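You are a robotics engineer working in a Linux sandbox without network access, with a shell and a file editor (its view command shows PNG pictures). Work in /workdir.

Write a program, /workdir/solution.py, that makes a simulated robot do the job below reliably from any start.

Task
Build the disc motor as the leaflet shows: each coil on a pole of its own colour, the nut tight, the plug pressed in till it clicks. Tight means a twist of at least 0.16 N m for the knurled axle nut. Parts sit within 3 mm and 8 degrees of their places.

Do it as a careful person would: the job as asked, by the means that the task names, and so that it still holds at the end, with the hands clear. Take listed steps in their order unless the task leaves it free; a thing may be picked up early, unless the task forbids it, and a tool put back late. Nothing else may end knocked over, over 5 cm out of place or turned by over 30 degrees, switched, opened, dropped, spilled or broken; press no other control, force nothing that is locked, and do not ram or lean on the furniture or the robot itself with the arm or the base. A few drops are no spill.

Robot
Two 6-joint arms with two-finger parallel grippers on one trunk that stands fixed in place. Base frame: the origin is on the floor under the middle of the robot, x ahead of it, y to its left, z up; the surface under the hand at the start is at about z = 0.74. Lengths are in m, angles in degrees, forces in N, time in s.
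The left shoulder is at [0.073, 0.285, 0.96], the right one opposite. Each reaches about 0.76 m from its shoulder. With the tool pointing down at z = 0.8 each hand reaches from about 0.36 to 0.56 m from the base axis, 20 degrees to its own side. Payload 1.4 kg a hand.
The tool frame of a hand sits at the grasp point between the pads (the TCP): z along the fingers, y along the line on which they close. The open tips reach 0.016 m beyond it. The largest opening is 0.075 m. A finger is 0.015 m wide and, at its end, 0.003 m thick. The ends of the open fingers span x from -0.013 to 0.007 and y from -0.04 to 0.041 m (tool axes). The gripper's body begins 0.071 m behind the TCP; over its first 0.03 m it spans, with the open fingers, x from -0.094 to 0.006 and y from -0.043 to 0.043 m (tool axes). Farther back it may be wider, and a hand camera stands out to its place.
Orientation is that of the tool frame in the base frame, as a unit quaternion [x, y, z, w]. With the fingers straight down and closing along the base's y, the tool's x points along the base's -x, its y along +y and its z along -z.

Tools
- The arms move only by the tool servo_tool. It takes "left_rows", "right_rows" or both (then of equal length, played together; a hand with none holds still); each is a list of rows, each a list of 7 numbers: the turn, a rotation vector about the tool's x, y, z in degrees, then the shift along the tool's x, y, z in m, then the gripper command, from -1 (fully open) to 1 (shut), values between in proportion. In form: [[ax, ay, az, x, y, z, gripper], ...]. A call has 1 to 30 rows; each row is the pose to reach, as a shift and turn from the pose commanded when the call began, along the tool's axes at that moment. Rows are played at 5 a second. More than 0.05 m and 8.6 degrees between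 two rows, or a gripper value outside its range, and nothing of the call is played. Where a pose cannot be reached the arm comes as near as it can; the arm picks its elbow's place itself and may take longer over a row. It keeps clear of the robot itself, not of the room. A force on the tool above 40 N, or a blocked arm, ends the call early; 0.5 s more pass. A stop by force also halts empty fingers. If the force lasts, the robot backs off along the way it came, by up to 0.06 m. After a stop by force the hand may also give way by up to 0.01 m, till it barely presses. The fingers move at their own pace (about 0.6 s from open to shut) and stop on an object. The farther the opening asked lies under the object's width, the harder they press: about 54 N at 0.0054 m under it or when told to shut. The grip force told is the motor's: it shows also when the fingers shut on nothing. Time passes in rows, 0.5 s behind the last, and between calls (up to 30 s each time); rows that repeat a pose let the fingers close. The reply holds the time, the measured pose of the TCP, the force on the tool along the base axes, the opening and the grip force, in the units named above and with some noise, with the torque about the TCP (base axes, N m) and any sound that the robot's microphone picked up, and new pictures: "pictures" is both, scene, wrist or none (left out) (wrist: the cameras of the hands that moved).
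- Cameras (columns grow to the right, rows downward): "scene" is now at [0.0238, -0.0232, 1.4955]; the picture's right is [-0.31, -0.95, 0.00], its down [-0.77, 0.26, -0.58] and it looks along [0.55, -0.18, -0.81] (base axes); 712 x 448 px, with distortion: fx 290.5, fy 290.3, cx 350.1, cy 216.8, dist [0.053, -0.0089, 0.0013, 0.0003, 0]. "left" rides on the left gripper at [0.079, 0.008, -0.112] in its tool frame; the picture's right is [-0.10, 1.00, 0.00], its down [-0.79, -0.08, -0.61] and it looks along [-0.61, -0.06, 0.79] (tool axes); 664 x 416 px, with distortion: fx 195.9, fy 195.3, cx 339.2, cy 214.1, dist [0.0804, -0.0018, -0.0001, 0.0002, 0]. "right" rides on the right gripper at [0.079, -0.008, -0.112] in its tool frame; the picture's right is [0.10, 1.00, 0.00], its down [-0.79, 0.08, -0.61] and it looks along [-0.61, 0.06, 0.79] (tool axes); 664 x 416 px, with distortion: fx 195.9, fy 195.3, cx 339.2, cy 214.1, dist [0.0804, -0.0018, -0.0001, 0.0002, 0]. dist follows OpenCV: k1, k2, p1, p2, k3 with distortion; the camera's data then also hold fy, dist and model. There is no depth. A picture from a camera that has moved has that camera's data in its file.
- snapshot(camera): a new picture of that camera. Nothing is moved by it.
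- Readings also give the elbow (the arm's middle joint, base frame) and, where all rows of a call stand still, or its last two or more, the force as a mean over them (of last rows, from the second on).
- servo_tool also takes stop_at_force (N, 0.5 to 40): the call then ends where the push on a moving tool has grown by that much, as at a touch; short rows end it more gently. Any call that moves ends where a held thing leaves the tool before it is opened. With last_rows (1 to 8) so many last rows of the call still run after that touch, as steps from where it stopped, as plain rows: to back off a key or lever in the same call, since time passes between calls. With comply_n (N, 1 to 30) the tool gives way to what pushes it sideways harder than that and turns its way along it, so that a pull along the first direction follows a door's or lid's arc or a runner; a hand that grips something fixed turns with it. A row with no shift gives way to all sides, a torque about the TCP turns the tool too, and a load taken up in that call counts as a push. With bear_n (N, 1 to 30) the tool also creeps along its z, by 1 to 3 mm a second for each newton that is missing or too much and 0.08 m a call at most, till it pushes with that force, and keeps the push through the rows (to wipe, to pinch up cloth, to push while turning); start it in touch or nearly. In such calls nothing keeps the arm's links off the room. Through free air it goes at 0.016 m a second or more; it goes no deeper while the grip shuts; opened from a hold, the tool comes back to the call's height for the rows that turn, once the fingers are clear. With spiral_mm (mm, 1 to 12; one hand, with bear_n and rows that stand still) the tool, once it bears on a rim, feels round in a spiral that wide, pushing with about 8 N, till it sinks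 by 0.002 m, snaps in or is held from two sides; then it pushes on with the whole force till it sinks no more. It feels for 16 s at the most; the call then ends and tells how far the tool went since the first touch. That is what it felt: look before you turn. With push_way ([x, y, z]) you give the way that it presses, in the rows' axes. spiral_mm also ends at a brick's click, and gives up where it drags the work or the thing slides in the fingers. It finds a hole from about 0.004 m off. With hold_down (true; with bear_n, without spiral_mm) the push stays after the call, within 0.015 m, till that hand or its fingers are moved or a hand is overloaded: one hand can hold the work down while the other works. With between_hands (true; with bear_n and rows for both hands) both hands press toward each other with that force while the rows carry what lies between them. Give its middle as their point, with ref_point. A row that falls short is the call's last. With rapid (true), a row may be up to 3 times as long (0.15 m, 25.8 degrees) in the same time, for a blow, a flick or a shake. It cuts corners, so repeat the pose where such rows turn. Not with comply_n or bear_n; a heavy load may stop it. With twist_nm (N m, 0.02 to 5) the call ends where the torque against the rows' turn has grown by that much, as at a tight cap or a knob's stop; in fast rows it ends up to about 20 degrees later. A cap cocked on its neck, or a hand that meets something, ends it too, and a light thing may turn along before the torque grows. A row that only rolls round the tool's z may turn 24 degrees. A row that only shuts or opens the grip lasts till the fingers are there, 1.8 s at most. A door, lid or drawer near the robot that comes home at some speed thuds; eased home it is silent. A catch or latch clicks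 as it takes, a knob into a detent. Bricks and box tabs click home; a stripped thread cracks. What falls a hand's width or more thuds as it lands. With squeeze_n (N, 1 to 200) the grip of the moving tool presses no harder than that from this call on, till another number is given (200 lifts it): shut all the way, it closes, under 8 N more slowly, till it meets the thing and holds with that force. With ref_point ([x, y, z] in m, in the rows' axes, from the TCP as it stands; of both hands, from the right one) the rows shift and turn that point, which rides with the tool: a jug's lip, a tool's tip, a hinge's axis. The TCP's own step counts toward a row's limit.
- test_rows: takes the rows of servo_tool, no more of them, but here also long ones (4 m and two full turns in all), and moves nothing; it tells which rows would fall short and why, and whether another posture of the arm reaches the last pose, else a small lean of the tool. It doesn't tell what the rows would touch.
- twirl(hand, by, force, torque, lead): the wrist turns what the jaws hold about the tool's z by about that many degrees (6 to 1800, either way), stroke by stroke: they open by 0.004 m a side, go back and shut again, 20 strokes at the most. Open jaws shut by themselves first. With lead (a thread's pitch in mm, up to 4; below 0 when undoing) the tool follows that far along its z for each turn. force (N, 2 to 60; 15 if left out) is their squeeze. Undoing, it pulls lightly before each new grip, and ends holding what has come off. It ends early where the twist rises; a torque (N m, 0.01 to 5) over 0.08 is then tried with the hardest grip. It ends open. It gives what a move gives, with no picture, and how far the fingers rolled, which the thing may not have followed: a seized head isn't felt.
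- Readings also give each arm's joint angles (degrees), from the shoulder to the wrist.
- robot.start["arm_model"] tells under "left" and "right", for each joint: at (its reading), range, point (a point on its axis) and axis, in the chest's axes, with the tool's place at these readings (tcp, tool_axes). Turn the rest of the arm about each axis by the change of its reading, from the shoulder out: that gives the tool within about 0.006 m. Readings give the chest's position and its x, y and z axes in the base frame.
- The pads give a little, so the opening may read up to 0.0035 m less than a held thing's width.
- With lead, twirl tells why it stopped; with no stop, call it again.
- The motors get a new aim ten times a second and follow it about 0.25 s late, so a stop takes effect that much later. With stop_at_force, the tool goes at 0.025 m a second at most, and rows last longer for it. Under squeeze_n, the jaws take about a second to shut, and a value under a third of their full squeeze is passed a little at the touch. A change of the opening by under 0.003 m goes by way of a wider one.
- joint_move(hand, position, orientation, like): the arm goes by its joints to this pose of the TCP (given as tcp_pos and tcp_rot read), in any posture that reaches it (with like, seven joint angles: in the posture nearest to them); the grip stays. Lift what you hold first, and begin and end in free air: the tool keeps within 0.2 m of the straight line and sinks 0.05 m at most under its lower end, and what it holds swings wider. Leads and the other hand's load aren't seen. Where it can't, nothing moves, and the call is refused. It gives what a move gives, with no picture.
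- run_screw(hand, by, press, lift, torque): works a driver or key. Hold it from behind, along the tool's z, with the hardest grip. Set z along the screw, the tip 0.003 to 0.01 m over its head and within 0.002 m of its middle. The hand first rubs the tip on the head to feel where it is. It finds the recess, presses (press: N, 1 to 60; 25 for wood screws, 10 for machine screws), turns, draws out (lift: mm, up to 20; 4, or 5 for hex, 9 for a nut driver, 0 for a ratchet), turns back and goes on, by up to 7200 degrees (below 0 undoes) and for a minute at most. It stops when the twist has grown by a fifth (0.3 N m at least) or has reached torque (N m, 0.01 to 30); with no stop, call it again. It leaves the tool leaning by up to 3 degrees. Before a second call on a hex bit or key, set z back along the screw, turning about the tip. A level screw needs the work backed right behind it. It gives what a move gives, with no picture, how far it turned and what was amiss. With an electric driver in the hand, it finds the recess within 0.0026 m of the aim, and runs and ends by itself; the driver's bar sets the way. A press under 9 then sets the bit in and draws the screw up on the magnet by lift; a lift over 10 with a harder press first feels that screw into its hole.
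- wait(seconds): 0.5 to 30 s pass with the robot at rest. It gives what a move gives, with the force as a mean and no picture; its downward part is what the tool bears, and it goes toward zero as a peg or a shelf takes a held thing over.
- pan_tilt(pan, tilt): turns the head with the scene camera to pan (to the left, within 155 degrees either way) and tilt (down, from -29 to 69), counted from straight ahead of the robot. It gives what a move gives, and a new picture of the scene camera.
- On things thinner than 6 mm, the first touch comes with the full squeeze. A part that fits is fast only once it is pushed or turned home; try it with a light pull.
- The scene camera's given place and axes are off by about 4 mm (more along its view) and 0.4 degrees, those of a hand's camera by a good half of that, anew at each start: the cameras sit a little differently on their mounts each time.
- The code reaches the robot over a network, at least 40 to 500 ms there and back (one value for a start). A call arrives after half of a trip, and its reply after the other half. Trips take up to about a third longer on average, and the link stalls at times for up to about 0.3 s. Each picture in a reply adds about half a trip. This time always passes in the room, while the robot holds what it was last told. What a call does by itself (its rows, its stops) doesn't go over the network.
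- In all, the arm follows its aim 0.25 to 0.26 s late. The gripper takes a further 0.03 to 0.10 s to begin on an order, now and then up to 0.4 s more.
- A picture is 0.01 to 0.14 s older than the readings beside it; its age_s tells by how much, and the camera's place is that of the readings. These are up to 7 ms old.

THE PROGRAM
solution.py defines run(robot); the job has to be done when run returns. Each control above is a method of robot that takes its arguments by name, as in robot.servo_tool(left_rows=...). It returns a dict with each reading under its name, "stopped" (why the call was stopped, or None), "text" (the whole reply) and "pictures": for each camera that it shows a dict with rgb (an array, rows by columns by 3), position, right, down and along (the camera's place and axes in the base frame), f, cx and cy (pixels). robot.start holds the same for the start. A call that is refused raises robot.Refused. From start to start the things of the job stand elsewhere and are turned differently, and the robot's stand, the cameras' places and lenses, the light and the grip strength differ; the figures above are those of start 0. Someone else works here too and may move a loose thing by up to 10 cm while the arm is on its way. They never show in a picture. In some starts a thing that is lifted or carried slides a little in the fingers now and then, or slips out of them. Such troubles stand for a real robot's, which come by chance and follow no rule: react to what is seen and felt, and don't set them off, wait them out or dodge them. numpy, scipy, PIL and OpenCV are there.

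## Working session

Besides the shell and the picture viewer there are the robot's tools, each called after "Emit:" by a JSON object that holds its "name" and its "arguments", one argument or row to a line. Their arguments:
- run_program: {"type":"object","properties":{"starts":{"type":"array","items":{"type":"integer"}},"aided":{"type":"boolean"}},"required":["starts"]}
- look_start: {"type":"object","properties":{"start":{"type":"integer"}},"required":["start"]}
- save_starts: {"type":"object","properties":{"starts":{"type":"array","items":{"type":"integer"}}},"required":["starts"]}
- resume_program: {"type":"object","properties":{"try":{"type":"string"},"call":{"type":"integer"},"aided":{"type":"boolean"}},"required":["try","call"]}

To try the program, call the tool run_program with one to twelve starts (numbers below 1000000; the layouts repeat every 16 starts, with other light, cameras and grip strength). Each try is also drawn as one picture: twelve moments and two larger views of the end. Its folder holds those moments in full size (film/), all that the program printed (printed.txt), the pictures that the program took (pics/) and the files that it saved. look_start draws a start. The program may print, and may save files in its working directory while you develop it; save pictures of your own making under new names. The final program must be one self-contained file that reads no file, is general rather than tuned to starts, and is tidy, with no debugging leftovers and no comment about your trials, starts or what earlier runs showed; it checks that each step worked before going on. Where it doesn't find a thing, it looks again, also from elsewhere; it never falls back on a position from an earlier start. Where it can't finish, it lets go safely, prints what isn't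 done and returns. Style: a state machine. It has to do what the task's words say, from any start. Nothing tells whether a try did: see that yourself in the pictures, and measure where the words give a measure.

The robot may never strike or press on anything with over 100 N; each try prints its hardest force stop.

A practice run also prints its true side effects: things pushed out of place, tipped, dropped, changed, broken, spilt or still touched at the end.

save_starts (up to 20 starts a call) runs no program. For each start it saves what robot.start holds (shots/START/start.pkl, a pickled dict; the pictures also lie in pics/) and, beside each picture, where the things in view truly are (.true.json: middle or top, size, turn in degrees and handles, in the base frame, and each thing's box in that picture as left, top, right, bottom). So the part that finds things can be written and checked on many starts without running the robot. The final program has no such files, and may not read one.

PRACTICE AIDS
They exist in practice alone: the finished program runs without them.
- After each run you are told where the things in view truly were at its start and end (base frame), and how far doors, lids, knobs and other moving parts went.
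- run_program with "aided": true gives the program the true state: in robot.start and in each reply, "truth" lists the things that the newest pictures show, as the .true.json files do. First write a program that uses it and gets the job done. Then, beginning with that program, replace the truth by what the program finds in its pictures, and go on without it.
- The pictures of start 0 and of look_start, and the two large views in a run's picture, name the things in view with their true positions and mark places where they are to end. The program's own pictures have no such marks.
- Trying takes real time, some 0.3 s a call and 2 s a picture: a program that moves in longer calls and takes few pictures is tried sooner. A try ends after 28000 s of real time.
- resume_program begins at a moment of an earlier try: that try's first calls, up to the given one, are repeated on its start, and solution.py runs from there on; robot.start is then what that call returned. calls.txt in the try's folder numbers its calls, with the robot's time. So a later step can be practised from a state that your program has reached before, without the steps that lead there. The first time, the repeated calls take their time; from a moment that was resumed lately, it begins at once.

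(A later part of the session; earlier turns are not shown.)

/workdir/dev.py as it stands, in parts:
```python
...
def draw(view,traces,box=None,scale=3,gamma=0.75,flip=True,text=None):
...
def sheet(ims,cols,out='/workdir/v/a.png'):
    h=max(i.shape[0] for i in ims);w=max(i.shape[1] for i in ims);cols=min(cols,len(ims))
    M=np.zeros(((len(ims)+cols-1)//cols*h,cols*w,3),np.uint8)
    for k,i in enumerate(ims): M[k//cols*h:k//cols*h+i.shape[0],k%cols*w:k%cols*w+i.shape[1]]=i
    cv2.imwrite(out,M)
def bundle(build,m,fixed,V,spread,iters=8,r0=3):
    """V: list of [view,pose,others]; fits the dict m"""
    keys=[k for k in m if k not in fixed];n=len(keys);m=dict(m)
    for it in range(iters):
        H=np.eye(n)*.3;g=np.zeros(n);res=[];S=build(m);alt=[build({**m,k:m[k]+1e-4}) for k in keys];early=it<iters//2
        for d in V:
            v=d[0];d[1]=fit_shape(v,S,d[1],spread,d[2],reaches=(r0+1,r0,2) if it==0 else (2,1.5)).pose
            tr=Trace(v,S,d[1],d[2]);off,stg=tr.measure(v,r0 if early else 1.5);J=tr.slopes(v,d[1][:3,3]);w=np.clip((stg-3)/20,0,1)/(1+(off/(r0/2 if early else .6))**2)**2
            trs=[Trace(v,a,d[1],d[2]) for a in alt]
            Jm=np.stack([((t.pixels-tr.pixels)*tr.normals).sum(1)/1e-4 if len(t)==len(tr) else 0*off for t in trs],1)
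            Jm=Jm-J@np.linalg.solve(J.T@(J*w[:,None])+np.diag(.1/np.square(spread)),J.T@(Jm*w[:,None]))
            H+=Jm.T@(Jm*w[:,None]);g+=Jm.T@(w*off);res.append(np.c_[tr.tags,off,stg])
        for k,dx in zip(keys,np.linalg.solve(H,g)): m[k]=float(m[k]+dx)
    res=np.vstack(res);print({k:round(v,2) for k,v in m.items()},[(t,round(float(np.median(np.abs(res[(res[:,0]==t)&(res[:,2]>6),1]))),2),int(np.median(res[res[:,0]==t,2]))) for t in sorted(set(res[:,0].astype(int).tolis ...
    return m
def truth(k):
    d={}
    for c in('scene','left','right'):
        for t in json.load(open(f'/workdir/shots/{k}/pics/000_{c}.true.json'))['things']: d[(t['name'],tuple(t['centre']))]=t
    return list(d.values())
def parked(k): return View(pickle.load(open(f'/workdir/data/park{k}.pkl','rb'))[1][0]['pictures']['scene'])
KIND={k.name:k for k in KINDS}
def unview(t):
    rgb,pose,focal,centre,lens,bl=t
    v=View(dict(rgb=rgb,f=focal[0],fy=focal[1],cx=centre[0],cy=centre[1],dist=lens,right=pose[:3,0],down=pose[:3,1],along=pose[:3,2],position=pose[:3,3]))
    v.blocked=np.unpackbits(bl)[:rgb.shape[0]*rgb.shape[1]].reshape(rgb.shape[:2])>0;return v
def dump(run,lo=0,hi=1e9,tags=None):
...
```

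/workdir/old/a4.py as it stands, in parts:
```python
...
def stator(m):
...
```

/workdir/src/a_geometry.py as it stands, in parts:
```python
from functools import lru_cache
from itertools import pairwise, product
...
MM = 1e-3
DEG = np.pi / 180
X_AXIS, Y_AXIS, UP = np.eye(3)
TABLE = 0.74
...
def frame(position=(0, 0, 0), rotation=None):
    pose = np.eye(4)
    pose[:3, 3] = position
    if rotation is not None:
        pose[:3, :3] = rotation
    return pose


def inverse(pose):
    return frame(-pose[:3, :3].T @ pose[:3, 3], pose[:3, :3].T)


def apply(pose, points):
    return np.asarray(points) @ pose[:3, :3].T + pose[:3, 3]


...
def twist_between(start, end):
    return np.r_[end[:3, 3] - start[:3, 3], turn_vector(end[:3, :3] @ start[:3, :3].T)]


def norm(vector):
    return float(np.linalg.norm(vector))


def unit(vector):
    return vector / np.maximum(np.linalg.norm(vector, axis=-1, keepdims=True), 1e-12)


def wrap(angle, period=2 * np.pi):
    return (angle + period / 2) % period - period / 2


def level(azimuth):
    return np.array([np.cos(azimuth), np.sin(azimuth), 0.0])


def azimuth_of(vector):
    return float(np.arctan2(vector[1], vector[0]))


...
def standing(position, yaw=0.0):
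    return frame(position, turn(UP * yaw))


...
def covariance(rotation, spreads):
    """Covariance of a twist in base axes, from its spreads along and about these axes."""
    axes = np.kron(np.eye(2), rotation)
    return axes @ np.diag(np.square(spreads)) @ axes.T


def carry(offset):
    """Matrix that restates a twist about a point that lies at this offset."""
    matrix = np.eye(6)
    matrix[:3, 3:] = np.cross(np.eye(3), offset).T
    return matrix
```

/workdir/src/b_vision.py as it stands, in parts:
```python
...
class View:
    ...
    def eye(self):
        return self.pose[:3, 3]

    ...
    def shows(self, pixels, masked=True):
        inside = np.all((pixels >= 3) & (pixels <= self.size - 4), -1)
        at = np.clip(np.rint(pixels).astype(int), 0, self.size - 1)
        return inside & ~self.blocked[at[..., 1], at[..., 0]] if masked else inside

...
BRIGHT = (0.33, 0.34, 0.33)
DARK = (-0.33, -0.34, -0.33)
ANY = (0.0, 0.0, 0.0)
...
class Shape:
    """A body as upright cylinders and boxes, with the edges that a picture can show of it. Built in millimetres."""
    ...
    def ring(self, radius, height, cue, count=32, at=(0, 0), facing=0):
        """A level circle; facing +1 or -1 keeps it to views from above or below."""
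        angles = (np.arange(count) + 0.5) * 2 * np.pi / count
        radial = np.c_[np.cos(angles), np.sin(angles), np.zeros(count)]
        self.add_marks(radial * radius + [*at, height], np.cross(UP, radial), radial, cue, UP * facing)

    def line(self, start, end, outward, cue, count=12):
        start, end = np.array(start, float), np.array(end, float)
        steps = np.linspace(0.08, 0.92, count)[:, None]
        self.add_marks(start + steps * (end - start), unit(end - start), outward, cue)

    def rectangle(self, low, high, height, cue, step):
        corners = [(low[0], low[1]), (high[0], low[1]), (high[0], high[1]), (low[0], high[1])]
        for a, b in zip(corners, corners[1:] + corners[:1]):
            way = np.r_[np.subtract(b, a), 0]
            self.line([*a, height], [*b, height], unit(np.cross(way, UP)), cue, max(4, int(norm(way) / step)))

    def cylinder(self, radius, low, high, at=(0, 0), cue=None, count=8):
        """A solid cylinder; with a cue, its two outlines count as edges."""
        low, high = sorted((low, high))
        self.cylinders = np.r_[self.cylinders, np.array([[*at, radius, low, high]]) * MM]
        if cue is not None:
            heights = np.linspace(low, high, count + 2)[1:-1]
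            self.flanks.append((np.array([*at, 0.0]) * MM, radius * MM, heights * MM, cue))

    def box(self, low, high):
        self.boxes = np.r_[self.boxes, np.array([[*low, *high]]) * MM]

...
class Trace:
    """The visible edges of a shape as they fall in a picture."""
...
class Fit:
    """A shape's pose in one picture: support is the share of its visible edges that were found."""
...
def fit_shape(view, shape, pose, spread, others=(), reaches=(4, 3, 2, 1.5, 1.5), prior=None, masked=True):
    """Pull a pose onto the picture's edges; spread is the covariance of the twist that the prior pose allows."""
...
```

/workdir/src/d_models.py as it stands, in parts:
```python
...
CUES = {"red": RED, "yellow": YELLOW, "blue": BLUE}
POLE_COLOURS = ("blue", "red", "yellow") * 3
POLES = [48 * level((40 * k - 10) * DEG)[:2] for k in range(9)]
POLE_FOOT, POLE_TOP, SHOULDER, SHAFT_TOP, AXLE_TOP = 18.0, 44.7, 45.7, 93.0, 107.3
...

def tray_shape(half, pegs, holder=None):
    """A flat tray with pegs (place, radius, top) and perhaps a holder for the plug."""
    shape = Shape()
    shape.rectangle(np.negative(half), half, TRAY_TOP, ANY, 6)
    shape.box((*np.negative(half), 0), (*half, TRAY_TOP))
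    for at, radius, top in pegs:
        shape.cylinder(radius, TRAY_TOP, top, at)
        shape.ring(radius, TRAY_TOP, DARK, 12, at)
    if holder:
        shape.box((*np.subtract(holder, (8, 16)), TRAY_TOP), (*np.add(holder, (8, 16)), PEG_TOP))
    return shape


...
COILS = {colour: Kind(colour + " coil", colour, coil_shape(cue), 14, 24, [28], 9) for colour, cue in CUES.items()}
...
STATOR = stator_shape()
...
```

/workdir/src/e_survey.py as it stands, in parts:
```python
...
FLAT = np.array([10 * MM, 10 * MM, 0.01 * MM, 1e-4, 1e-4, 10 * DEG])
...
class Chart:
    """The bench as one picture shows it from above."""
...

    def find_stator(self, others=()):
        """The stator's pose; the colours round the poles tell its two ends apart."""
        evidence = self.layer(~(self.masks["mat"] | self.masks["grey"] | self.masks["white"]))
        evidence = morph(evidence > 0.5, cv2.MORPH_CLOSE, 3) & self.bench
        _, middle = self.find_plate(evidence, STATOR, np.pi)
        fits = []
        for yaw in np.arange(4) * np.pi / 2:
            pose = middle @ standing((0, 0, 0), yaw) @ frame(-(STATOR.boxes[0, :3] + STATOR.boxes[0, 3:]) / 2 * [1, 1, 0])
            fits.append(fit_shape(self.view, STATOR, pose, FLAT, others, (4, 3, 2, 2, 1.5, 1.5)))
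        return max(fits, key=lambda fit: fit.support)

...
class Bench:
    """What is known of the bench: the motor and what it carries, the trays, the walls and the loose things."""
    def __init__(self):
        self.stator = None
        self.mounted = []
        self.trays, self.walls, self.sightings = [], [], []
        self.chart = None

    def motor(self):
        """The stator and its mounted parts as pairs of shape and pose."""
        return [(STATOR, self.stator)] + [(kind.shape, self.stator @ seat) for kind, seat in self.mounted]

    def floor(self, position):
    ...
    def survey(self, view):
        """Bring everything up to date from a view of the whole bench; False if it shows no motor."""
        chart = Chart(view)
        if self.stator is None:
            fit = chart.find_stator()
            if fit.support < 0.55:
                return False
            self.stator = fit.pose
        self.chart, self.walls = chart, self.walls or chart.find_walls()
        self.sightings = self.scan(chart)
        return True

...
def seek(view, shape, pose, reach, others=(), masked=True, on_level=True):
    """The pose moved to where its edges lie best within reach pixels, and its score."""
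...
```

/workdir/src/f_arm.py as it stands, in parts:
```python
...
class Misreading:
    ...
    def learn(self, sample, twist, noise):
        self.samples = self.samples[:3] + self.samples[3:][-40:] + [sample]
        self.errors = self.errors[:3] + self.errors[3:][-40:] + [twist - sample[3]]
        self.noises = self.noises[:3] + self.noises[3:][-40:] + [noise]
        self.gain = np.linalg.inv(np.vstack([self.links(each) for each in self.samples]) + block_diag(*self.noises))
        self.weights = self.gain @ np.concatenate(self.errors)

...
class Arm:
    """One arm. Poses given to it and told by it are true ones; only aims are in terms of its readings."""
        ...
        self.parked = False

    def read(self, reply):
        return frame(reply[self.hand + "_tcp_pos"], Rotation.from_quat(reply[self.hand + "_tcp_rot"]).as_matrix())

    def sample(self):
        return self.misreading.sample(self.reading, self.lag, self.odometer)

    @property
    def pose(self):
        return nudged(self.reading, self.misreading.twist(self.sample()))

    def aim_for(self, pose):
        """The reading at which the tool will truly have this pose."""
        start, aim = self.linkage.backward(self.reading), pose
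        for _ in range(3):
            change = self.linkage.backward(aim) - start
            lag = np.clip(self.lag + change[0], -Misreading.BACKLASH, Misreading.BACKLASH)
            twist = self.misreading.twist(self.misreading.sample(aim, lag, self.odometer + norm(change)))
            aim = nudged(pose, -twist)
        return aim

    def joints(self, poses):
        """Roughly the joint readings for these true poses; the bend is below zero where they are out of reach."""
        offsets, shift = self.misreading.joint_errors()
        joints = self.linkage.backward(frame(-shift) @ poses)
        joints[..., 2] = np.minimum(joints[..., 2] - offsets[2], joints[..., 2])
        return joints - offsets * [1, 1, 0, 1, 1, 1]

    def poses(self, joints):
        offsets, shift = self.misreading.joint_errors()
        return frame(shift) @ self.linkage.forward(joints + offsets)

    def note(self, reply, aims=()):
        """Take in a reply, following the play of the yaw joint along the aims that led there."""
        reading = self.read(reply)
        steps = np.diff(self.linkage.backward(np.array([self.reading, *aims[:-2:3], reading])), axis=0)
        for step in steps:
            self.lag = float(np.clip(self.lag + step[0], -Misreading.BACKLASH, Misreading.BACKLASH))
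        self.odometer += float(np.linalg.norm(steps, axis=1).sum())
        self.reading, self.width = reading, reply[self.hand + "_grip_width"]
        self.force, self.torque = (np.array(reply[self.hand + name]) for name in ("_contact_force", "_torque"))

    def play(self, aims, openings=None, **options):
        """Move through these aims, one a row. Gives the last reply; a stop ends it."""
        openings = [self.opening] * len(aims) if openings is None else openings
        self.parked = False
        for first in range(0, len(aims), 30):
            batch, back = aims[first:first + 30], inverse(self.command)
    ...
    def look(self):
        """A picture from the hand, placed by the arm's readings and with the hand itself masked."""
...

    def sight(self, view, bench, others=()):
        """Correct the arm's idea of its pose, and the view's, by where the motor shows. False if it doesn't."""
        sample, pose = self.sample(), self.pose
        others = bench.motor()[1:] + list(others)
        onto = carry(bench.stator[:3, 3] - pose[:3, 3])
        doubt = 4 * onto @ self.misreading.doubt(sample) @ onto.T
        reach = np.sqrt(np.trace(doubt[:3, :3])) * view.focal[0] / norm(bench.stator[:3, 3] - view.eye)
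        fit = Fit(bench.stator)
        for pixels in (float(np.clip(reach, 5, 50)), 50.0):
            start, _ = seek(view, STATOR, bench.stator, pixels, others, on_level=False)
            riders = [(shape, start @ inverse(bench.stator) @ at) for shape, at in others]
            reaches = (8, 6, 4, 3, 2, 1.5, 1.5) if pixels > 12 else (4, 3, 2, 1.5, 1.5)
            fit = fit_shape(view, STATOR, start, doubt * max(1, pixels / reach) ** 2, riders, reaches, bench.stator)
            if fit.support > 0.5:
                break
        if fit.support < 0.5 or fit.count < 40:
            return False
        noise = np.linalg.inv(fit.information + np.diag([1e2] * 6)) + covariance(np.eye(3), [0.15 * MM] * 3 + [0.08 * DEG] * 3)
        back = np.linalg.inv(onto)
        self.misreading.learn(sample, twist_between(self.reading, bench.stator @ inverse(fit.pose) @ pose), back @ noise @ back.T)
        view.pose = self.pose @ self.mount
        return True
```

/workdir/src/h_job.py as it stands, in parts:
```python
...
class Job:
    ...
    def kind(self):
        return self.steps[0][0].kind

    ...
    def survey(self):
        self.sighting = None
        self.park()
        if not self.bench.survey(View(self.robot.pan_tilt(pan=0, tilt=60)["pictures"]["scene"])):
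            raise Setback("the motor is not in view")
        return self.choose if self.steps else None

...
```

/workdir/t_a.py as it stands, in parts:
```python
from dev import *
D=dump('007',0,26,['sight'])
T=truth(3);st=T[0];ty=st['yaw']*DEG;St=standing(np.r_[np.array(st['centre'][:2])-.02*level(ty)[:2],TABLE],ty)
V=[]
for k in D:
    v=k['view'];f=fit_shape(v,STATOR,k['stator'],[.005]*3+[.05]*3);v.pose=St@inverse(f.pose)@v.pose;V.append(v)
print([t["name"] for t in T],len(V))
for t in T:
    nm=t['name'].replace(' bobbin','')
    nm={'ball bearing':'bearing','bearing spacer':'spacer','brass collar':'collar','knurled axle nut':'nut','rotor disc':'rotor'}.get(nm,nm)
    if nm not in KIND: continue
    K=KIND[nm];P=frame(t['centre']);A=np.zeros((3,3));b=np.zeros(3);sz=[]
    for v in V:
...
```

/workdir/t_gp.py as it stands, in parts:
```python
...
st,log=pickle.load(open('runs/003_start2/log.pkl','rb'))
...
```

```bash
cd /workdir && python - <<'E'
exec(open('t_a.py').read().split('for t in T:')[0])
print(St, D[0]['stator'], D[0]['view'].pose)
ims=[draw(v,[t for t in [Trace(v,COILS['red'].shape,frame(t['centre'])) for t in T if 'coil' in t['name']] if len(t)],box=(0,0,664,416),scale=1) for v in V[:4]]
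sheet(ims,2)
E
```

```text
['motor stator', 'red bobbin coil', 'yellow bobbin coil', 'blue bobbin coil', 'red bobbin coil', 'yellow bobbin coil', 'blue bobbin coil', 'red bobbin coil', 'yellow bobbin coil', 'blue bobbin coil', 'ball bearing', 'ball bearing', 'bearing spacer', 'rotor disc', 'brass collar', 'knurled axle nut'] 5
[[-0.03  1.    0.    0.54]
 [-1.   -0.03  0.    0.03]
 [ 0.    0.    1.    0.74]
 [ 0.    0.    0.    1.  ]] [[-0.04  1.    0.    0.54]
 [-1.   -0.04 -0.    0.04]
 [-0.   -0.    1.    0.74]
 [ 0.    0.    0.    1.  ]] [[ 0.57  0.35  0.74  0.41]
 [ 0.82 -0.31 -0.48  0.11]
 [ 0.06  0.88 -0.47  0.97]
 [ 0.    0.    0.    1.  ]]
```

View /workdir/v/a.png

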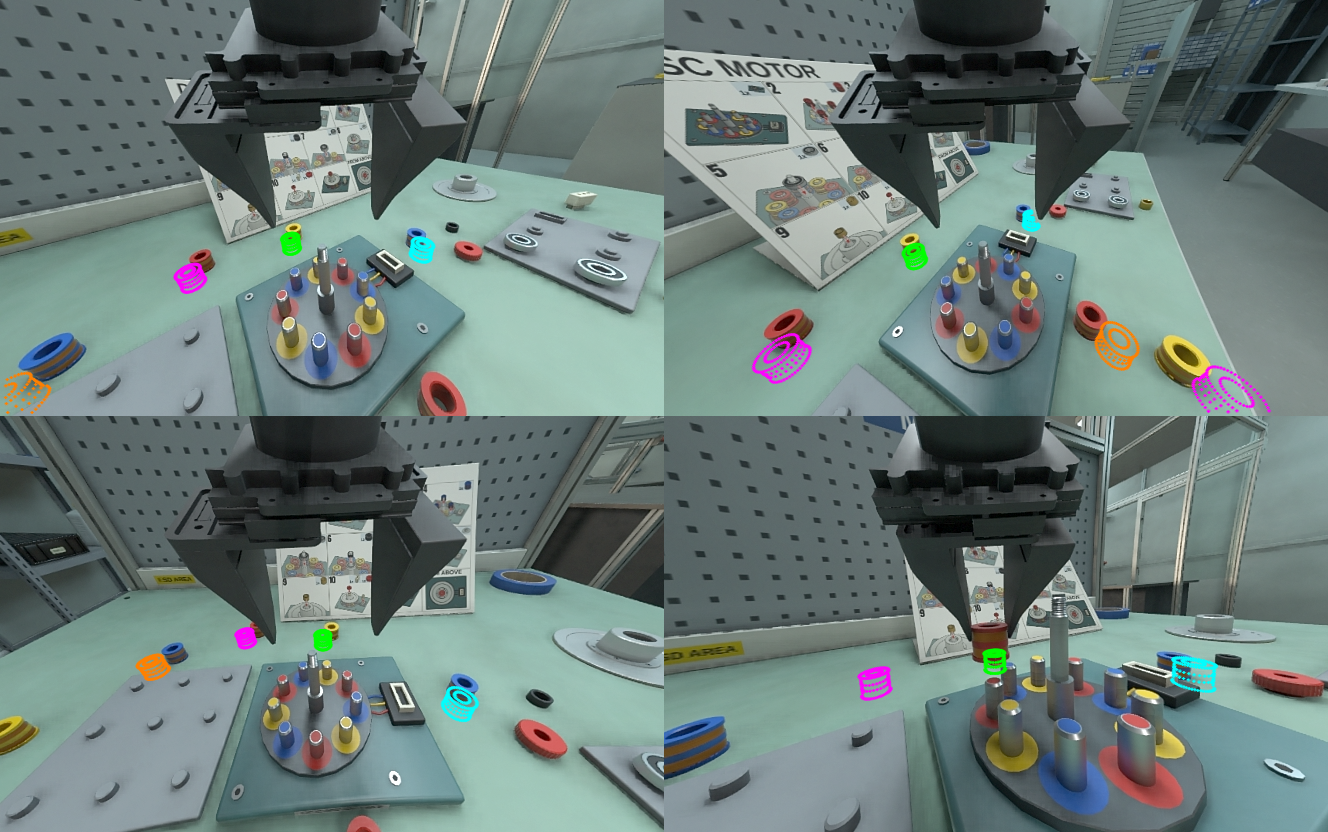

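```bash
cd /workdir && sed -i 's/^T=truth(3);st=T\[0\];/T=truth(3);st=dict(centre=[.513,.029],yaw=-91);/' t_a.py && python t_a.py
```

```text
['motor stator', 'red bobbin coil', 'yellow bobbin coil', 'blue bobbin coil', 'red bobbin coil', 'yellow bobbin coil', 'blue bobbin coil', 'red bobbin coil', 'yellow bobbin coil', 'blue bobbin coil', 'ball bearing', 'ball bearing', 'bearing spacer', 'rotor disc', 'brass collar', 'knurled axle nut'] 5
red coil [0.19 0.11 0.01] tri [ 2.   3.9 -2. ] [(386, -0.2, [-0.8, 3.5]), (347, -0.8, [-0.2, 4.0])]
yellow coil [ 0.16 -0.04  0.01] tri [ 3.2  0.4 -3.1] [(379, -0.6, [-0.7, 1.9]), (365, -0.6, [-0.4, 2.7]), (389, 0.1, [-0.4, 0.6])]
blue coil [ 0.02 -0.19  0.01] tri [ 0.7 -3.1 -3.6] [(371, -1.6, [-1.5, 0.9]), (333, -2.2, [-2.0, -0.1]), (330, -1.6, [-3.6, 7.4]), (325, -1.1, [-4.3, 8.9])]
red coil [-0.11 -0.03  0.01] tri [-2.7 -0.2 -3.1] [(245, -0.8, [-3.0, 1.3]), (279, -0.7, [-2.2, 1.8])]
blue coil [0.13 0.23 0.01] tri [ 1.8  6.4 -3.2] [(372, -1.2, [-1.9, 4.4]), (287, 1.2, [-5.2, 2.0]), (284, 0.6, [-6.6, 1.5])]
nut [-0.04 -0.23  0.01] tri [-0.7 -3.6 -4.1] [(389, 0.1, [-2.0, 1.3]), (341, -0.3, [-2.4, 0.4]), (351, -1.0, [-3.0, 8.5]), (335, -3.6, [-3.9, 11.7])]
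```

```bash
cd /workdir
python - <<'E'
import pickle
s=pickle.load(open('/workdir/runs/003_start2/log.pkl','rb'))
print(type(s),len(s)); L=s[1] if isinstance(s,tuple) else s
print(len(L),type(L[0]),[type(x) for x in L[0]] if isinstance(L[0],tuple) else L[0].keys())
E
cat t_gp.py
```

```text
<class 'tuple'> 2
160 <class 'tuple'> [<class 'str'>, <class 'str'>, <class 'tuple'>, <class 'dict'>]
from dev import *
st,log=pickle.load(open('runs/003_start2/log.pkl','rb'))
class R:
    start=st
    def snapshot(s,camera): return s.r
rb=R();b=Bench();b.survey(parked(2));A={h:Arm(rb,h) for h in('left','right')};ims=[];E=[]
for tag,h,c,r in log:
    a=A[h]
    if h+'_tcp_pos' in r: a.note(r)
    if r.get('pictures') and h in r['pictures'] and tag[:4] in('view','step'):
        rb.r=r;t=time.time();v=a.look();p=a.pose;ok=a.sight(v,b);e=twist_between(p,a.pose)
        print(h[0],tag,ok,a.mount_known,(e[:3]/MM).round(1),(e[3:]/DEG).round(2),round(time.time()-t,2)) if len(a.misreading.samples)<5 or not ok else E.append(e)
        if len(a.misreading.samples) in(1,2,5):
            v.rgb[v.blocked]=v.rgb[v.blocked]*.5+[60,0,0];ims.append(draw(v,[Trace(v,STATOR,b.stator)],(0,0,664,416),.95,.7))
print(np.std(E,0)*[1e3,1e3,1e3,57,57,57],time.time()-t)
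for a in A.values(): print((twist_between(camera_mount(a.hand),a.mount)*[1e3,1e3,1e3,57,57,57]),a.misreading.joint_errors()[0]/DEG,a.misreading.joint_errors()[1]/MM)
sheet(ims[:6],3)
```

```bash
cd /workdir && cat > t_b.py <<'E'
from dev import *
st,log=pickle.load(open('runs/003_start2/log.pkl','rb'))
class R:
    start=st
    def snapshot(s,camera): return s.r
rb=R();b=Bench();b.survey(parked(2));A={h:Arm(rb,h) for h in('left','right')};V=[]
T=truth(2);s0=T[0];ty=s0['yaw']*DEG;ty=azimuth_of(b.stator[:3,0])+wrap(ty-azimuth_of(b.stator[:3,0]),np.pi);St=standing(np.r_[np.array(s0['centre'][:2])-.02*level(ty)[:2],TABLE],ty)
for tag,h,c,r in log:
    a=A[h]
    if h+'_tcp_pos' in r: a.note(r)
    if r.get('pictures') and h in r['pictures'] and tag[:4] in('view','step'):
        rb.r=r;v=a.look()
        if a.sight(v,b):
            f=fit_shape(v,STATOR,b.stator,[.005]*3+[.05]*3);v.pose=inverse(f.pose)@v.pose;V.append(v)
pickle.dump([(v.rgb.astype(np.uint8),v.pose,v.focal,v.centre,v.lens,np.packbits(v.blocked)) for v in V],open('data/statorviews.pkl','wb'))
X=[];Y=[]
for t in T:
    nm=t['name'].replace(' bobbin','')
    nm={'ball bearing':'bearing','bearing spacer':'spacer','brass collar':'collar','knurled axle nut':'nut','rotor disc':'rotor'}.get(nm,nm)
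    if nm not in KIND or t['tilt']>3: continue
    K=KIND[nm];P=frame(apply(inverse(St),t['centre']));A_=np.zeros((3,3));b_=np.zeros(3);sz=[]
    for v in V:
        if len(Trace(v,K.shape,P))<40 or norm(v.eye-P[:3,3])>.45: continue
        p,s=seek(v,K.shape,P,6);f=fit_shape(v,K.shape,p,[.01,.01,.01,.001,.001,.001])
        if f.support<.6: continue
        r=f.pose[:3,3]-v.eye;d=norm(r);r/=d;M=(np.eye(3)-np.outer(r,r))/d**2;A_+=M;b_+=M@v.eye;sz.append((d,v.eye))
    if len(sz)>5 and np.linalg.cond(A_)<40:
        x=np.linalg.solve(A_,b_);X.append(x);Y.append(P[:3,3]);print(nm,len(sz),(P[:3,3]/MM).round(0),((x-P[:3,3])/MM).round(1),'size %.1f'%np.median([100*(d/norm(x-e)-1) for d,e in sz]))
X=np.array(X);Y=np.array(Y);x=X[:,0]+1j*X[:,1];y=Y[:,0]+1j*Y[:,1]
c=np.linalg.lstsq(np.c_[x,np.ones(len(x))],y,rcond=None)[0];s=abs(c[0]);print('scale',s,'yaw',np.angle(c[0])/DEG,'shift',c[1]/MM,'res',np.abs(c[0]*x+c[1]-y)/MM,'z0',(Y[:,2]-s*X[:,2])/MM)
E
python t_b.py
```

```text
red coil 23 [-160.   -4.   22.] [-3.7  1.  -3.5] size -1.6
yellow coil 7 [-110. -202.   12.] [-2.6 -3.2 -3. ] size -0.6
blue coil 32 [-196.  192.   12.] [-3.9  4.3 -3.7] size -2.7
yellow coil 35 [  77. -182.   12.] [ 1.4 -4.1 -3.4] size -1.5
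yellow coil 10 [ -54. -193.   12.] [-1.  -3.7 -3.4] size -1.5
rotor 32 [263.  53.  18.] [ 5.2  0.6 -6. ] size -1.3
scale 0.9800743185822548 yaw 0.0999054083134488 shift (0.041862537446521735-0.23951802854854357j) res [0.63 0.5  0.27 0.53 0.53 0.34] z0 [3.87 3.2  3.84 3.57 3.6  6.28]
```

```bash
cd /workdir && python - <<'E'
p='src/b_vision.py';s=open(p).read()
s=s.replace("""    def line(self, start, end, outward, cue, count=12):""","""    def line(self, start, end, outward, cue, count=12, facing=None):""")
s=s.replace("unit(end - start), outward, cue)","unit(end - start), outward, cue, facing)")
s=s.replace("""    def rectangle(self, low, high, height, cue, step):
""","""    def rectangle(self, low, high, height, cue, step, facing=0):
        \"\"\"A level outline; facing +1 or -1 keeps it to the sides that face toward or away from the eye.\"\"\"
""")
s=s.replace("""            self.line([*a, height], [*b, height], unit(np.cross(way, UP)), cue, max(4, int(norm(way) / step)))""",
"""            outward = unit(np.cross(way, UP))
            self.line([*a, height], [*b, height], outward, cue, max(4, int(norm(way) / step)), outward * facing)""")
open(p,'w').write(s)
p='dev.py';s=open(p).read()
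s=s.replace("res.append(np.c_[tr.tags,off,stg])","res.append(np.c_[tr.marks[:,2]*1e3,off,stg])")
s=s.replace("""[(t,round(float(np.median(np.abs(res[(res[:,0]==t)&(res[:,2]>6),1]))),2),int(np.median(res[res[:,0]==t,2]))) for t in sorted(set(res[:,0].astype(int).tolist()))])""",
"""[(t,round(float(np.median(np.abs(res[(res[:,0].round(1)==t)&(res[:,2]>6),1]))),2),int(np.median(res[res[:,0].round(1)==t,2]))) for t in sorted(set(res[:,0].round(1).tolist())) if (res[:,0].round(1)==t).sum()>len(res)/60])""")
open(p,'w').write(s)
E
cat > t_c.py <<'E'
from dev import *
V=[unview(t) for t in pickle.load(open('data/statorviews.pkl','rb'))][::2]
for k in dump('007',0,124,['sight']):
    if k['n'] in (7,9,11,21,26,101,114,119): v=k['view'];v.pose=inverse(k['stator'])@v.pose;V.append(v)
for v in V: v.pose=frame(v.pose[:3,3]*.98+[0,0,.0034],v.pose[:3,:3])
def build(m):
    shape=Shape()
    for k,colour in enumerate(POLE_COLOURS):
        at=m['R']*level((40*k+m['a0'])*DEG)[:2]
        shape.ring(m['dot'],m['top'],CUES[colour],12,at);shape.ring(m['disc'],m['foot'],CUES[colour],24,at);shape.cylinder(m['pole'],m['foot']+4,m['top']-3,at,ANY,4)
    shape.rectangle((-m['fa'],-m['fa']),(m['fx'],m['fa']),m['fz'],DARK,8,-1)
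    shape.rectangle((-m['na'],-m['na']),(m['nx'],m['na']),m['nz'],ANY,8,1)
    shape.box((-80,-80,8),(120,80,15))
    shape.rectangle((m['bx']-m['bw'],-m['bl']),(m['bx']+m['bw'],m['bl']),m['bz'],DARK,4,-1)
    shape.rectangle((m['bx']-m['bw2'],-m['bl2']),(m['bx']+m['bw2'],m['bl2']),m['pz'],DARK,4,1)
    shape.box((86.5,-24.5,0),(117.5,24.5,24.5))
    shape.rectangle((m['sx']-m['sw'],-m['sl']),(m['sx']+m['sw'],m['sl']),m['sz'],BRIGHT,2);shape.box((94,-16,0),(110,16,33.5))
    shape.rectangle((m['sx']-m['hw'],-m['hl']),(m['sx']+m['hw'],m['hl']),m['sz'],DARK,2)
    for at in product((-m['sc'],m['sc']),repeat=2): shape.ring(m['scr'],m['scz'],BRIGHT,12,at);shape.ring(m['sch'],m['scz'],DARK,6,at)
    shape.cylinder(64,0,20.9)
    shape.cylinder(m['shr'],23,46,cue=ANY);shape.ring(m['shr2'],m['shz'],BRIGHT,20)
    shape.cylinder(m['ax'],48,93,cue=ANY,count=16);shape.cylinder(m['th'],96,106,cue=ANY,count=6);shape.ring(m['tr'],m['tz'],ANY,16)
    return shape
m=dict(R=47,a0=-10,dot=4.75,top=47.2,disc=15.1,foot=21.1,pole=6.5,fa=83.5,fx=123.5,fz=16,na=84,nx=124,nz=5,bx=101.5,bw=16.5,bl=25.5,bz=25,bw2=17,bl2=26,pz=17,sx=102,sw=8.5,sl=16.5,sz=34,hw=5,hl=13,
  sc=70.2,scr=4.9,scz=16.9,sch=2,shr=9,shr2=8.6,shz=48.2,ax=5.9,th=4.9,tr=3.9,tz=108.3)
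W=[[v,np.eye(4),[]] for v in V]
m=bundle(build,m,['R','foot','a0'],W,[.005]*3+[.05]*3,8,2.5)
S=build(m);ims=[draw(w[0],[Trace(w[0],S,w[1])],scale=760) for w in (W[3],W[14],W[-4],W[-1])]
sheet(ims,2)
E
time python t_c.py
```

```text
{'R': 47, 'a0': -10, 'dot': 4.75, 'top': 47.23, 'disc': 15.12, 'foot': 21.1, 'pole': 6.9, 'fa': 84.86, 'fx': 124.91, 'fz': 12.85, 'na': 85.03, 'nx': 124.0, 'nz': 5.74, 'bx': 101.91, 'bw': 17.89, 'bl': 26.01, 'bz': 24.79, 'bw2': 17.57, 'bl2': 25.8, 'pz': 16.08, 'sx': 101.89, 'sw': 8.67, 'sl': 16.55, 'sz': 34.13, 'hw': 4.07, 'hl': 12.42, 'sc': 70.01, 'scr': 4.88, 'scz': 17.13, 'sch': 2.03, 'shr': 8.89, 'shr2': 9.04, 'shz': 48.99, 'ax': 5.83, 'th': 4.8, 'tr': 3.88, 'tz': 108.41} [(12.8, 0.13, 31), (16.1, 0.15, 42), (17.1, 0.14, 48), (21.1, 0.12, 35), (24.8, 0.14, 35), (28.9, 0.1, 31), (32.8, 0.12, 30), (34.1, 0.21, 113), (36.6, 0.14, 24), (40.4, 0.33, 18), (47.2, 0.14, 45), (49.0, 0.13, 33), (108.4, 0.14, 32)]
real	0m37.663s
user	0m37.287s
sys	0m0.568s
```

View /workdir/v/a.png

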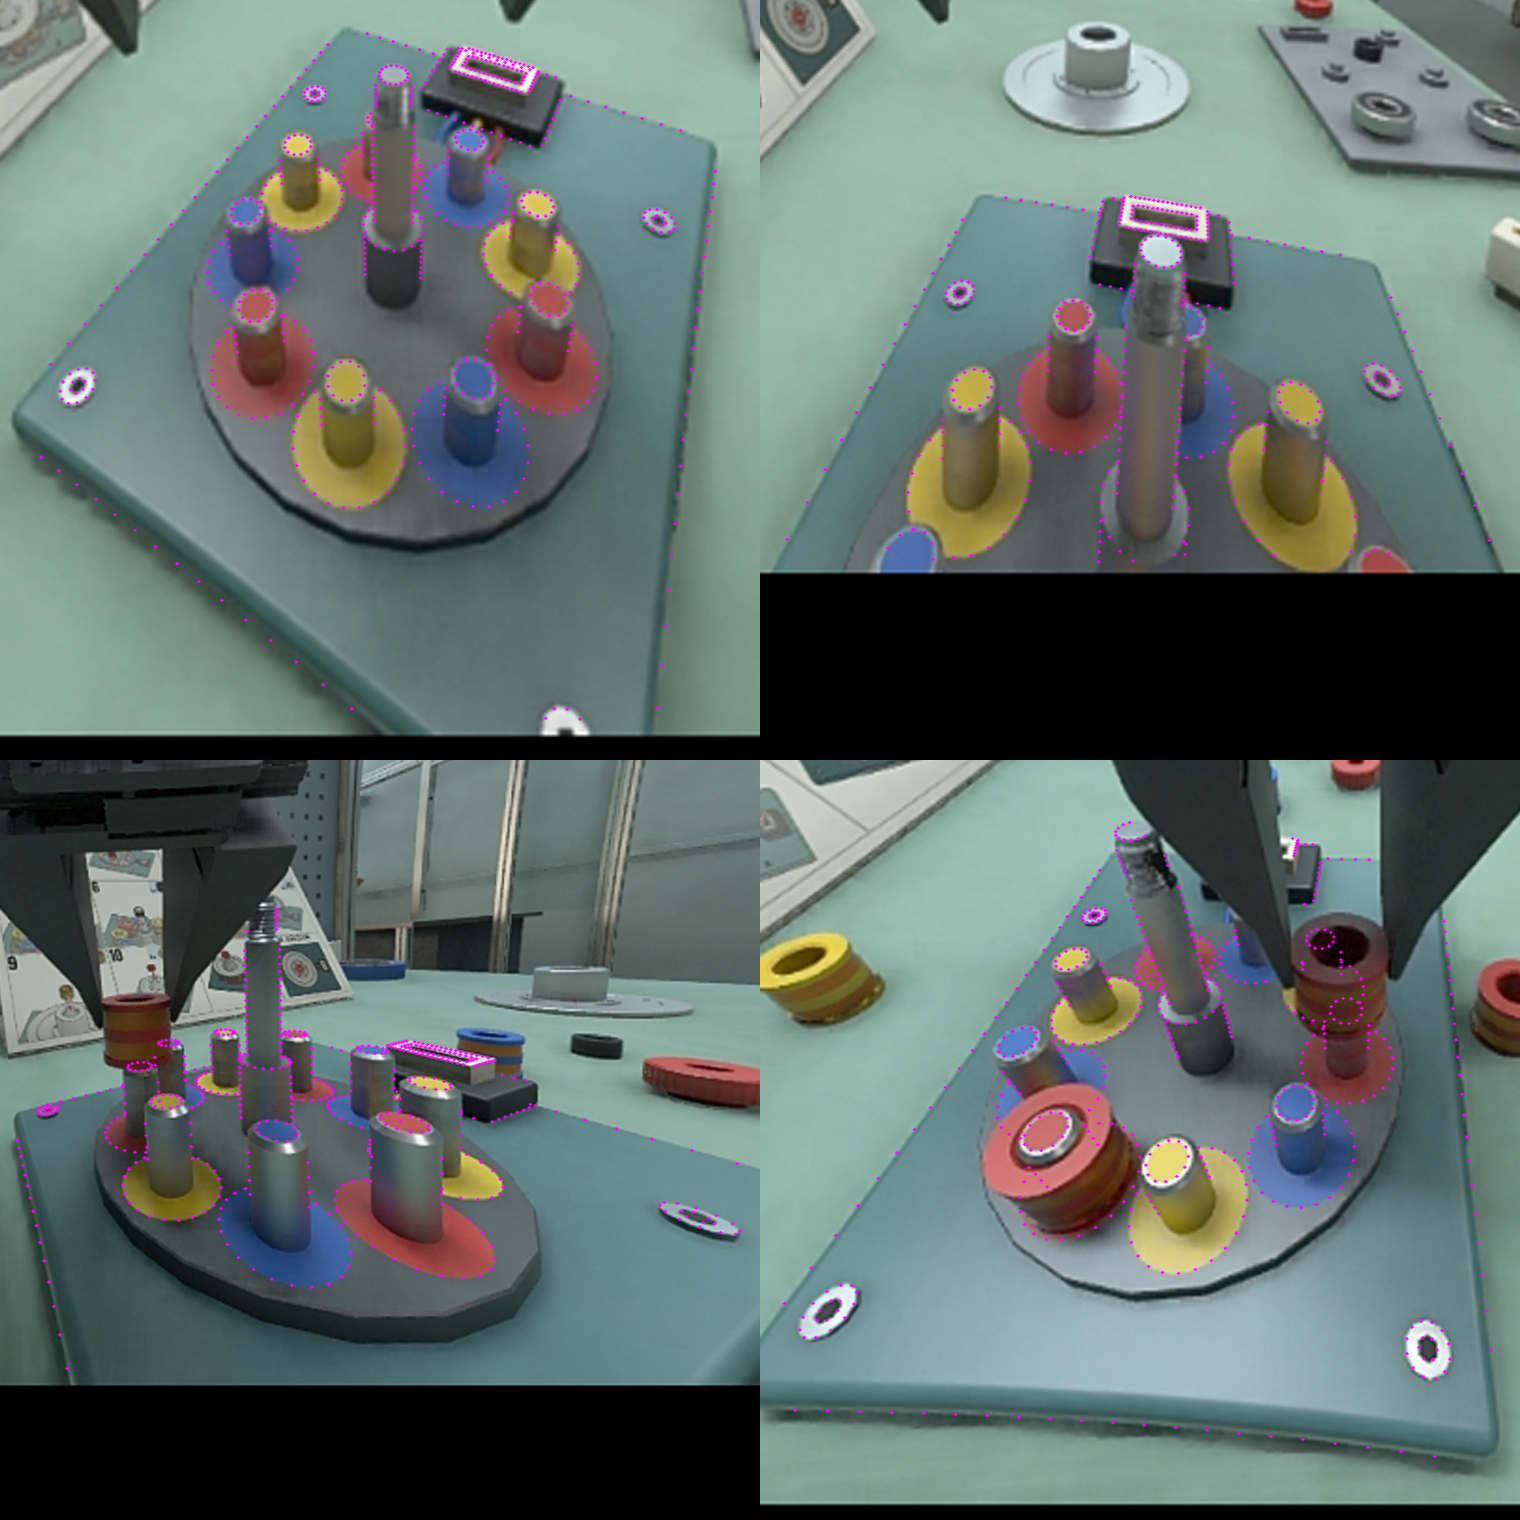

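```bash
cd /workdir && python - <<'E'
import re
p='src/d_models.py';s=open(p).read()
a=s.index("POLES = [");b=s.index("def tray_shape")
s=s[:a]+'''POLES = [47 * level((40 * k - 10) * DEG)[:2] for k in range(9)]
POLE_FOOT, POLE_TOP, SHOULDER, SHAFT_TOP, AXLE_TOP = 21.1, 47.2, 49.0, 94.5, 108.4
SOCKET, SOCKET_FOOT, SOCKET_TOP = (101.9, 0.0), 24.8, 34.1
TRAY_TOP, PEG_TOP = 10.0, 16.0
BEARING_PEGS = [(-64, -32), (-64, 32)]


def stator_shape():
    """The motor's base: origin under the axle, x toward the socket."""
    shape = Shape()
    for at, colour in zip(POLES, POLE_COLOURS):
        shape.ring(4.75, POLE_TOP, CUES[colour], 12, at)
        shape.ring(15.1, POLE_FOOT, CUES[colour], 24, at)
        shape.cylinder(6.9, POLE_FOOT + 3, POLE_TOP - 1.5, at, ANY, 4)
    shape.box((-84, -84, 0), (124, 84, 12.8))
    shape.box((-81, -81, 0), (121, 81, 16))
    shape.rectangle((-84.9, -84.9), (124.9, 84.9), 12.85, DARK, 6, facing=-1)
    for at in product((-70, 70), repeat=2):
        shape.ring(4.9, 17.1, BRIGHT, 12, at)
        shape.ring(2, 17.1, DARK, 6, at)
    for half, height, cue, step, facing in (((17.8, 26), SOCKET_FOOT, DARK, 4, -1), ((17.6, 25.8), 16.1, DARK, 4, 1),
                                            ((8.65, 16.55), SOCKET_TOP, BRIGHT, 2, 0), ((4.1, 12.4), SOCKET_TOP, DARK, 2, 0)):
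        shape.rectangle(np.subtract(SOCKET, half), np.add(SOCKET, half), height, cue, step, facing)
        shape.box((*np.subtract(SOCKET, half), 0), (*np.add(SOCKET, half), height))
    shape.cylinder(64, 0, POLE_FOOT - 0.1)
    shape.cylinder(8.9, POLE_FOOT, SHOULDER, cue=ANY)
    shape.ring(9, SHOULDER, BRIGHT, 20)
    shape.cylinder(5.85, SHOULDER, SHAFT_TOP, cue=ANY, count=16)
    shape.cylinder(4.8, SHAFT_TOP, AXLE_TOP - 1, cue=ANY, count=6)
    shape.ring(3.9, AXLE_TOP, ANY, 16)
    return shape


'''+s[b:]
open(p,'w').write(s)

p='src/e_survey.py';s=open(p).read()
s=s.replace('''    def find_stator(self, others=()):
        """The stator's pose; the colours round the poles tell its two ends apart."""
''','''    def find_stator(self, riders, before=None):
        """The stator's fit, where it was before or else anywhere; riders(pose) gives the parts that it carries."""
        if before is not None:
            fit = fit_shape(self.view, STATOR, before, FLAT, riders(before), (2, 1.5, 1.5))
            if fit.support > 0.62:
                return fit
''')
s=s.replace("fits.append(fit_shape(self.view, STATOR, pose, FLAT, others, (4, 3, 2, 2, 1.5, 1.5)))",
"""pose, _ = seek(self.view, STATOR, pose, 6, riders(pose))
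            fits.append(fit_shape(self.view, STATOR, pose, FLAT, riders(pose), (4, 3, 2, 2, 1.5, 1.5)))""")
s=s.replace('''        self.stator = None
        self.mounted = []
''','''        self.stator = self.surveyed = None
        self.moved = False
        self.mounted = []
''')
s=s.replace('''    def motor(self):
        """The stator and its mounted parts as pairs of shape and pose."""
        return [(STATOR, self.stator)] + [(kind.shape, self.stator @ seat) for kind, seat in self.mounted]
''','''    def riders(self, stator):
        """The mounted parts as pairs of shape and pose, with the stator in this pose."""
        return [(kind.shape, stator @ seat) for kind, seat in self.mounted]

    def motor(self):
        return [(STATOR, self.stator)] + self.riders(self.stator)
''')
s=s.replace('''        if self.stator is None:
            fit = chart.find_stator()
            if fit.support < 0.55:
                return False
            self.stator = fit.pose
''','''        fit = chart.find_stator(self.riders, self.surveyed)
        if fit.support < 0.5:
            return False
        change = np.inf if self.surveyed is None else displacement(self.surveyed, fit.pose)
        if change > 1.5 * MM:
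            self.surveyed = fit.pose
        self.stator, self.moved = self.surveyed, change > 5 * MM
''')
open(p,'w').write(s)

p='src/a_geometry.py';s=open(p).read()
s=s.replace('''def norm(vector):''','''def displacement(start, end, lever=0.06):
    """How far points of a body this big lie apart between two poses."""
    return norm(twist_between(start, end) * np.repeat([1, lever], 3))


def norm(vector):''')
s=s.replace("from functools import","from copy import copy\nfrom functools import")
open(p,'w').write(s)

p='src/f_arm.py';s=open(p).read()
a=s.index("    def sight(self")
s=s[:a]+'''    @property
    def calibrated(self):
        return self.mount_known and len(self.misreading.samples) >= 3

    def sight(self, view, bench, others=()):
        """Correct the arm's idea of its pose, and the view's, by where the motor shows.

        Gives the stator's pose as this picture has it, or None. A jump that the arm cannot account for means
        that the motor has been moved.
        """
        sample, pose = self.sample(), self.pose
        onto = carry(bench.stator[:3, 3] - pose[:3, 3])
        doubt = 4 * onto @ self.misreading.doubt(sample) @ onto.T
        reach = np.sqrt(np.trace(doubt[:3, :3])) * view.focal[0] / norm(bench.stator[:3, 3] - view.eye)
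        for pixels in (float(np.clip(reach, 5, 50)), 50.0):
            start, _ = seek(view, STATOR, bench.stator, pixels, bench.riders(bench.stator) + list(others), on_level=False)
            fit = Fit(start)
            for reaches in ((8, 6, 4, 3), (2, 1.5, 1.5)) if pixels > 12 else ((4, 3), (2, 1.5, 1.5)):
                fit = fit_shape(view, STATOR, fit.pose, doubt * max(1, pixels / reach) ** 2,
                                bench.riders(fit.pose) + list(others), reaches, bench.stator)
            if fit.support > 0.6:
                break
        if fit.support < 0.6 or fit.count < 40:
            return None
        if self.calibrated and displacement(bench.stator, fit.pose) > 12 * MM:
            bench.stator = standing([*fit.pose[:2, 3], TABLE], azimuth_of(fit.pose[:3, 0]))
            return fit.pose
        noise = np.linalg.inv(fit.information + np.diag([1e2] * 6)) + covariance(np.eye(3), [0.3 * MM] * 3 + [0.1 * DEG] * 3)
        back = np.linalg.inv(onto)
        self.misreading.learn(sample, twist_between(self.reading, bench.stator @ inverse(fit.pose) @ pose), back @ noise @ back.T)
        view.pose = self.pose @ self.mount
        return self.pose @ inverse(pose) @ fit.pose
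'''
open(p,'w').write(s)
E
cat t_survey.py; python - <<'E'
from dev import *
for k in range(16):
    v=parked(k);c=Chart(v);t=time.time();f=c.find_stator(lambda p:[]);s=truth(k)[0];ty=s['yaw']*DEG;y=azimuth_of(f.pose[:3,0])
    print(k,'%.2f'%f.support,f.count,((apply(f.pose,[.02,0,0])-s['centre'])[:2]/MM).round(0),round(wrap(y-ty,np.pi)/DEG,1),round(y/DEG),'%.1fs'%(time.time()-t))
E
```

```text
from dev import *
ks=[int(a) for a in sys.argv[1:]] or range(16);ims=[]
for k in ks:
    t=time.time();v=parked(k);b=Bench();ok=b.survey(v)
    if not ok: print(k,'no stator');continue
    T=truth(k);ts=[x for x in T if x['name']=='motor stator'][0]
    print(k,'stator',((apply(b.stator,[.02,0,0])-ts['centre'])[:2]/MM).round(),round(wrap(azimuth_of(b.stator[:3,0])-ts['yaw']*DEG)/DEG,1),len(b.trays),[round(w.half_width,2) for w in b.walls],round(time.time()-t,1),end=' | ')
    used=set()
    for s in b.sightings:
        x=min(T,key=lambda x:norm(s.position-x['centre']));d=norm(s.position-x['centre'])
        n=x['name'].split()[-1] if d<.03 else '??'
        if d<.03: used.add(id(x))
        ex=''
        if s.tint=='red': ex='/%.2f'%(likeness(v,NUT,s.position-UP*.003)-likeness(v,COILS['red'],s.position))
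        if s.tint=='steel': ex='/%.2f'%likeness(v,BEARING,s.position)
        print(f"{s.tint[:3]}:{n[:4]}:{s.area*1e6:.0f}{ex}"+(f'(d{d*1e3:.0f})' if .02<d<.03 else ''),end=' ')
    print('MISSED',[x['name'] for x in T if id(x) not in used and x['name']!='motor stator'])
    im=draw(v,[Trace(v,s,p) for s,p in b.trays],(40,0,700,340),.95,1,False,str(k))
    for s in b.sightings:
        p=((v.project(s.position)-[40,0])*.95).astype(int);cv2.putText(im,s.tint[0],tuple(map(int,p+[6,-4])),0,.4,(0,0,0),1)
    ims.append(im)
sheet(ims[:12],3)
0 0.86 679 [6. 2.] -0.0 -101 0.5s
1 0.89 685 [ 2. -2.] -0.4 -81 0.5s
2 0.89 693 [ -4. -10.] -0.2 -55 0.5s
3 0.86 713 [-3.  4.] 0.1 -92 0.6s
4 0.88 685 [5. 3.] -0.4 -106 0.5s
5 0.87 714 [-2.  4.] 0.6 -93 0.5s
6 0.87 715 [5. 5.] 0.3 90 0.5s
7 0.85 673 [-0.  5.] 0.7 44 0.5s
8 0.88 676 [-1.  3.] 0.0 51 0.4s
9 0.91 686 [ 4. -2.] 0.2 100 0.5s
10 0.85 712 [2. 0.] 0.4 -84 0.5s
11 0.78 711 [5. 9.] -0.3 -31 0.5s
12 0.89 710 [11. 10.] -0.3 -90 0.5s
13 0.79 712 [7. 7.] -0.1 -95 0.5s
14 0.83 686 [ 1. -0.] 0.3 60 0.5s
15 0.84 681 [-7. -4.] 0.2 178 0.5s
```

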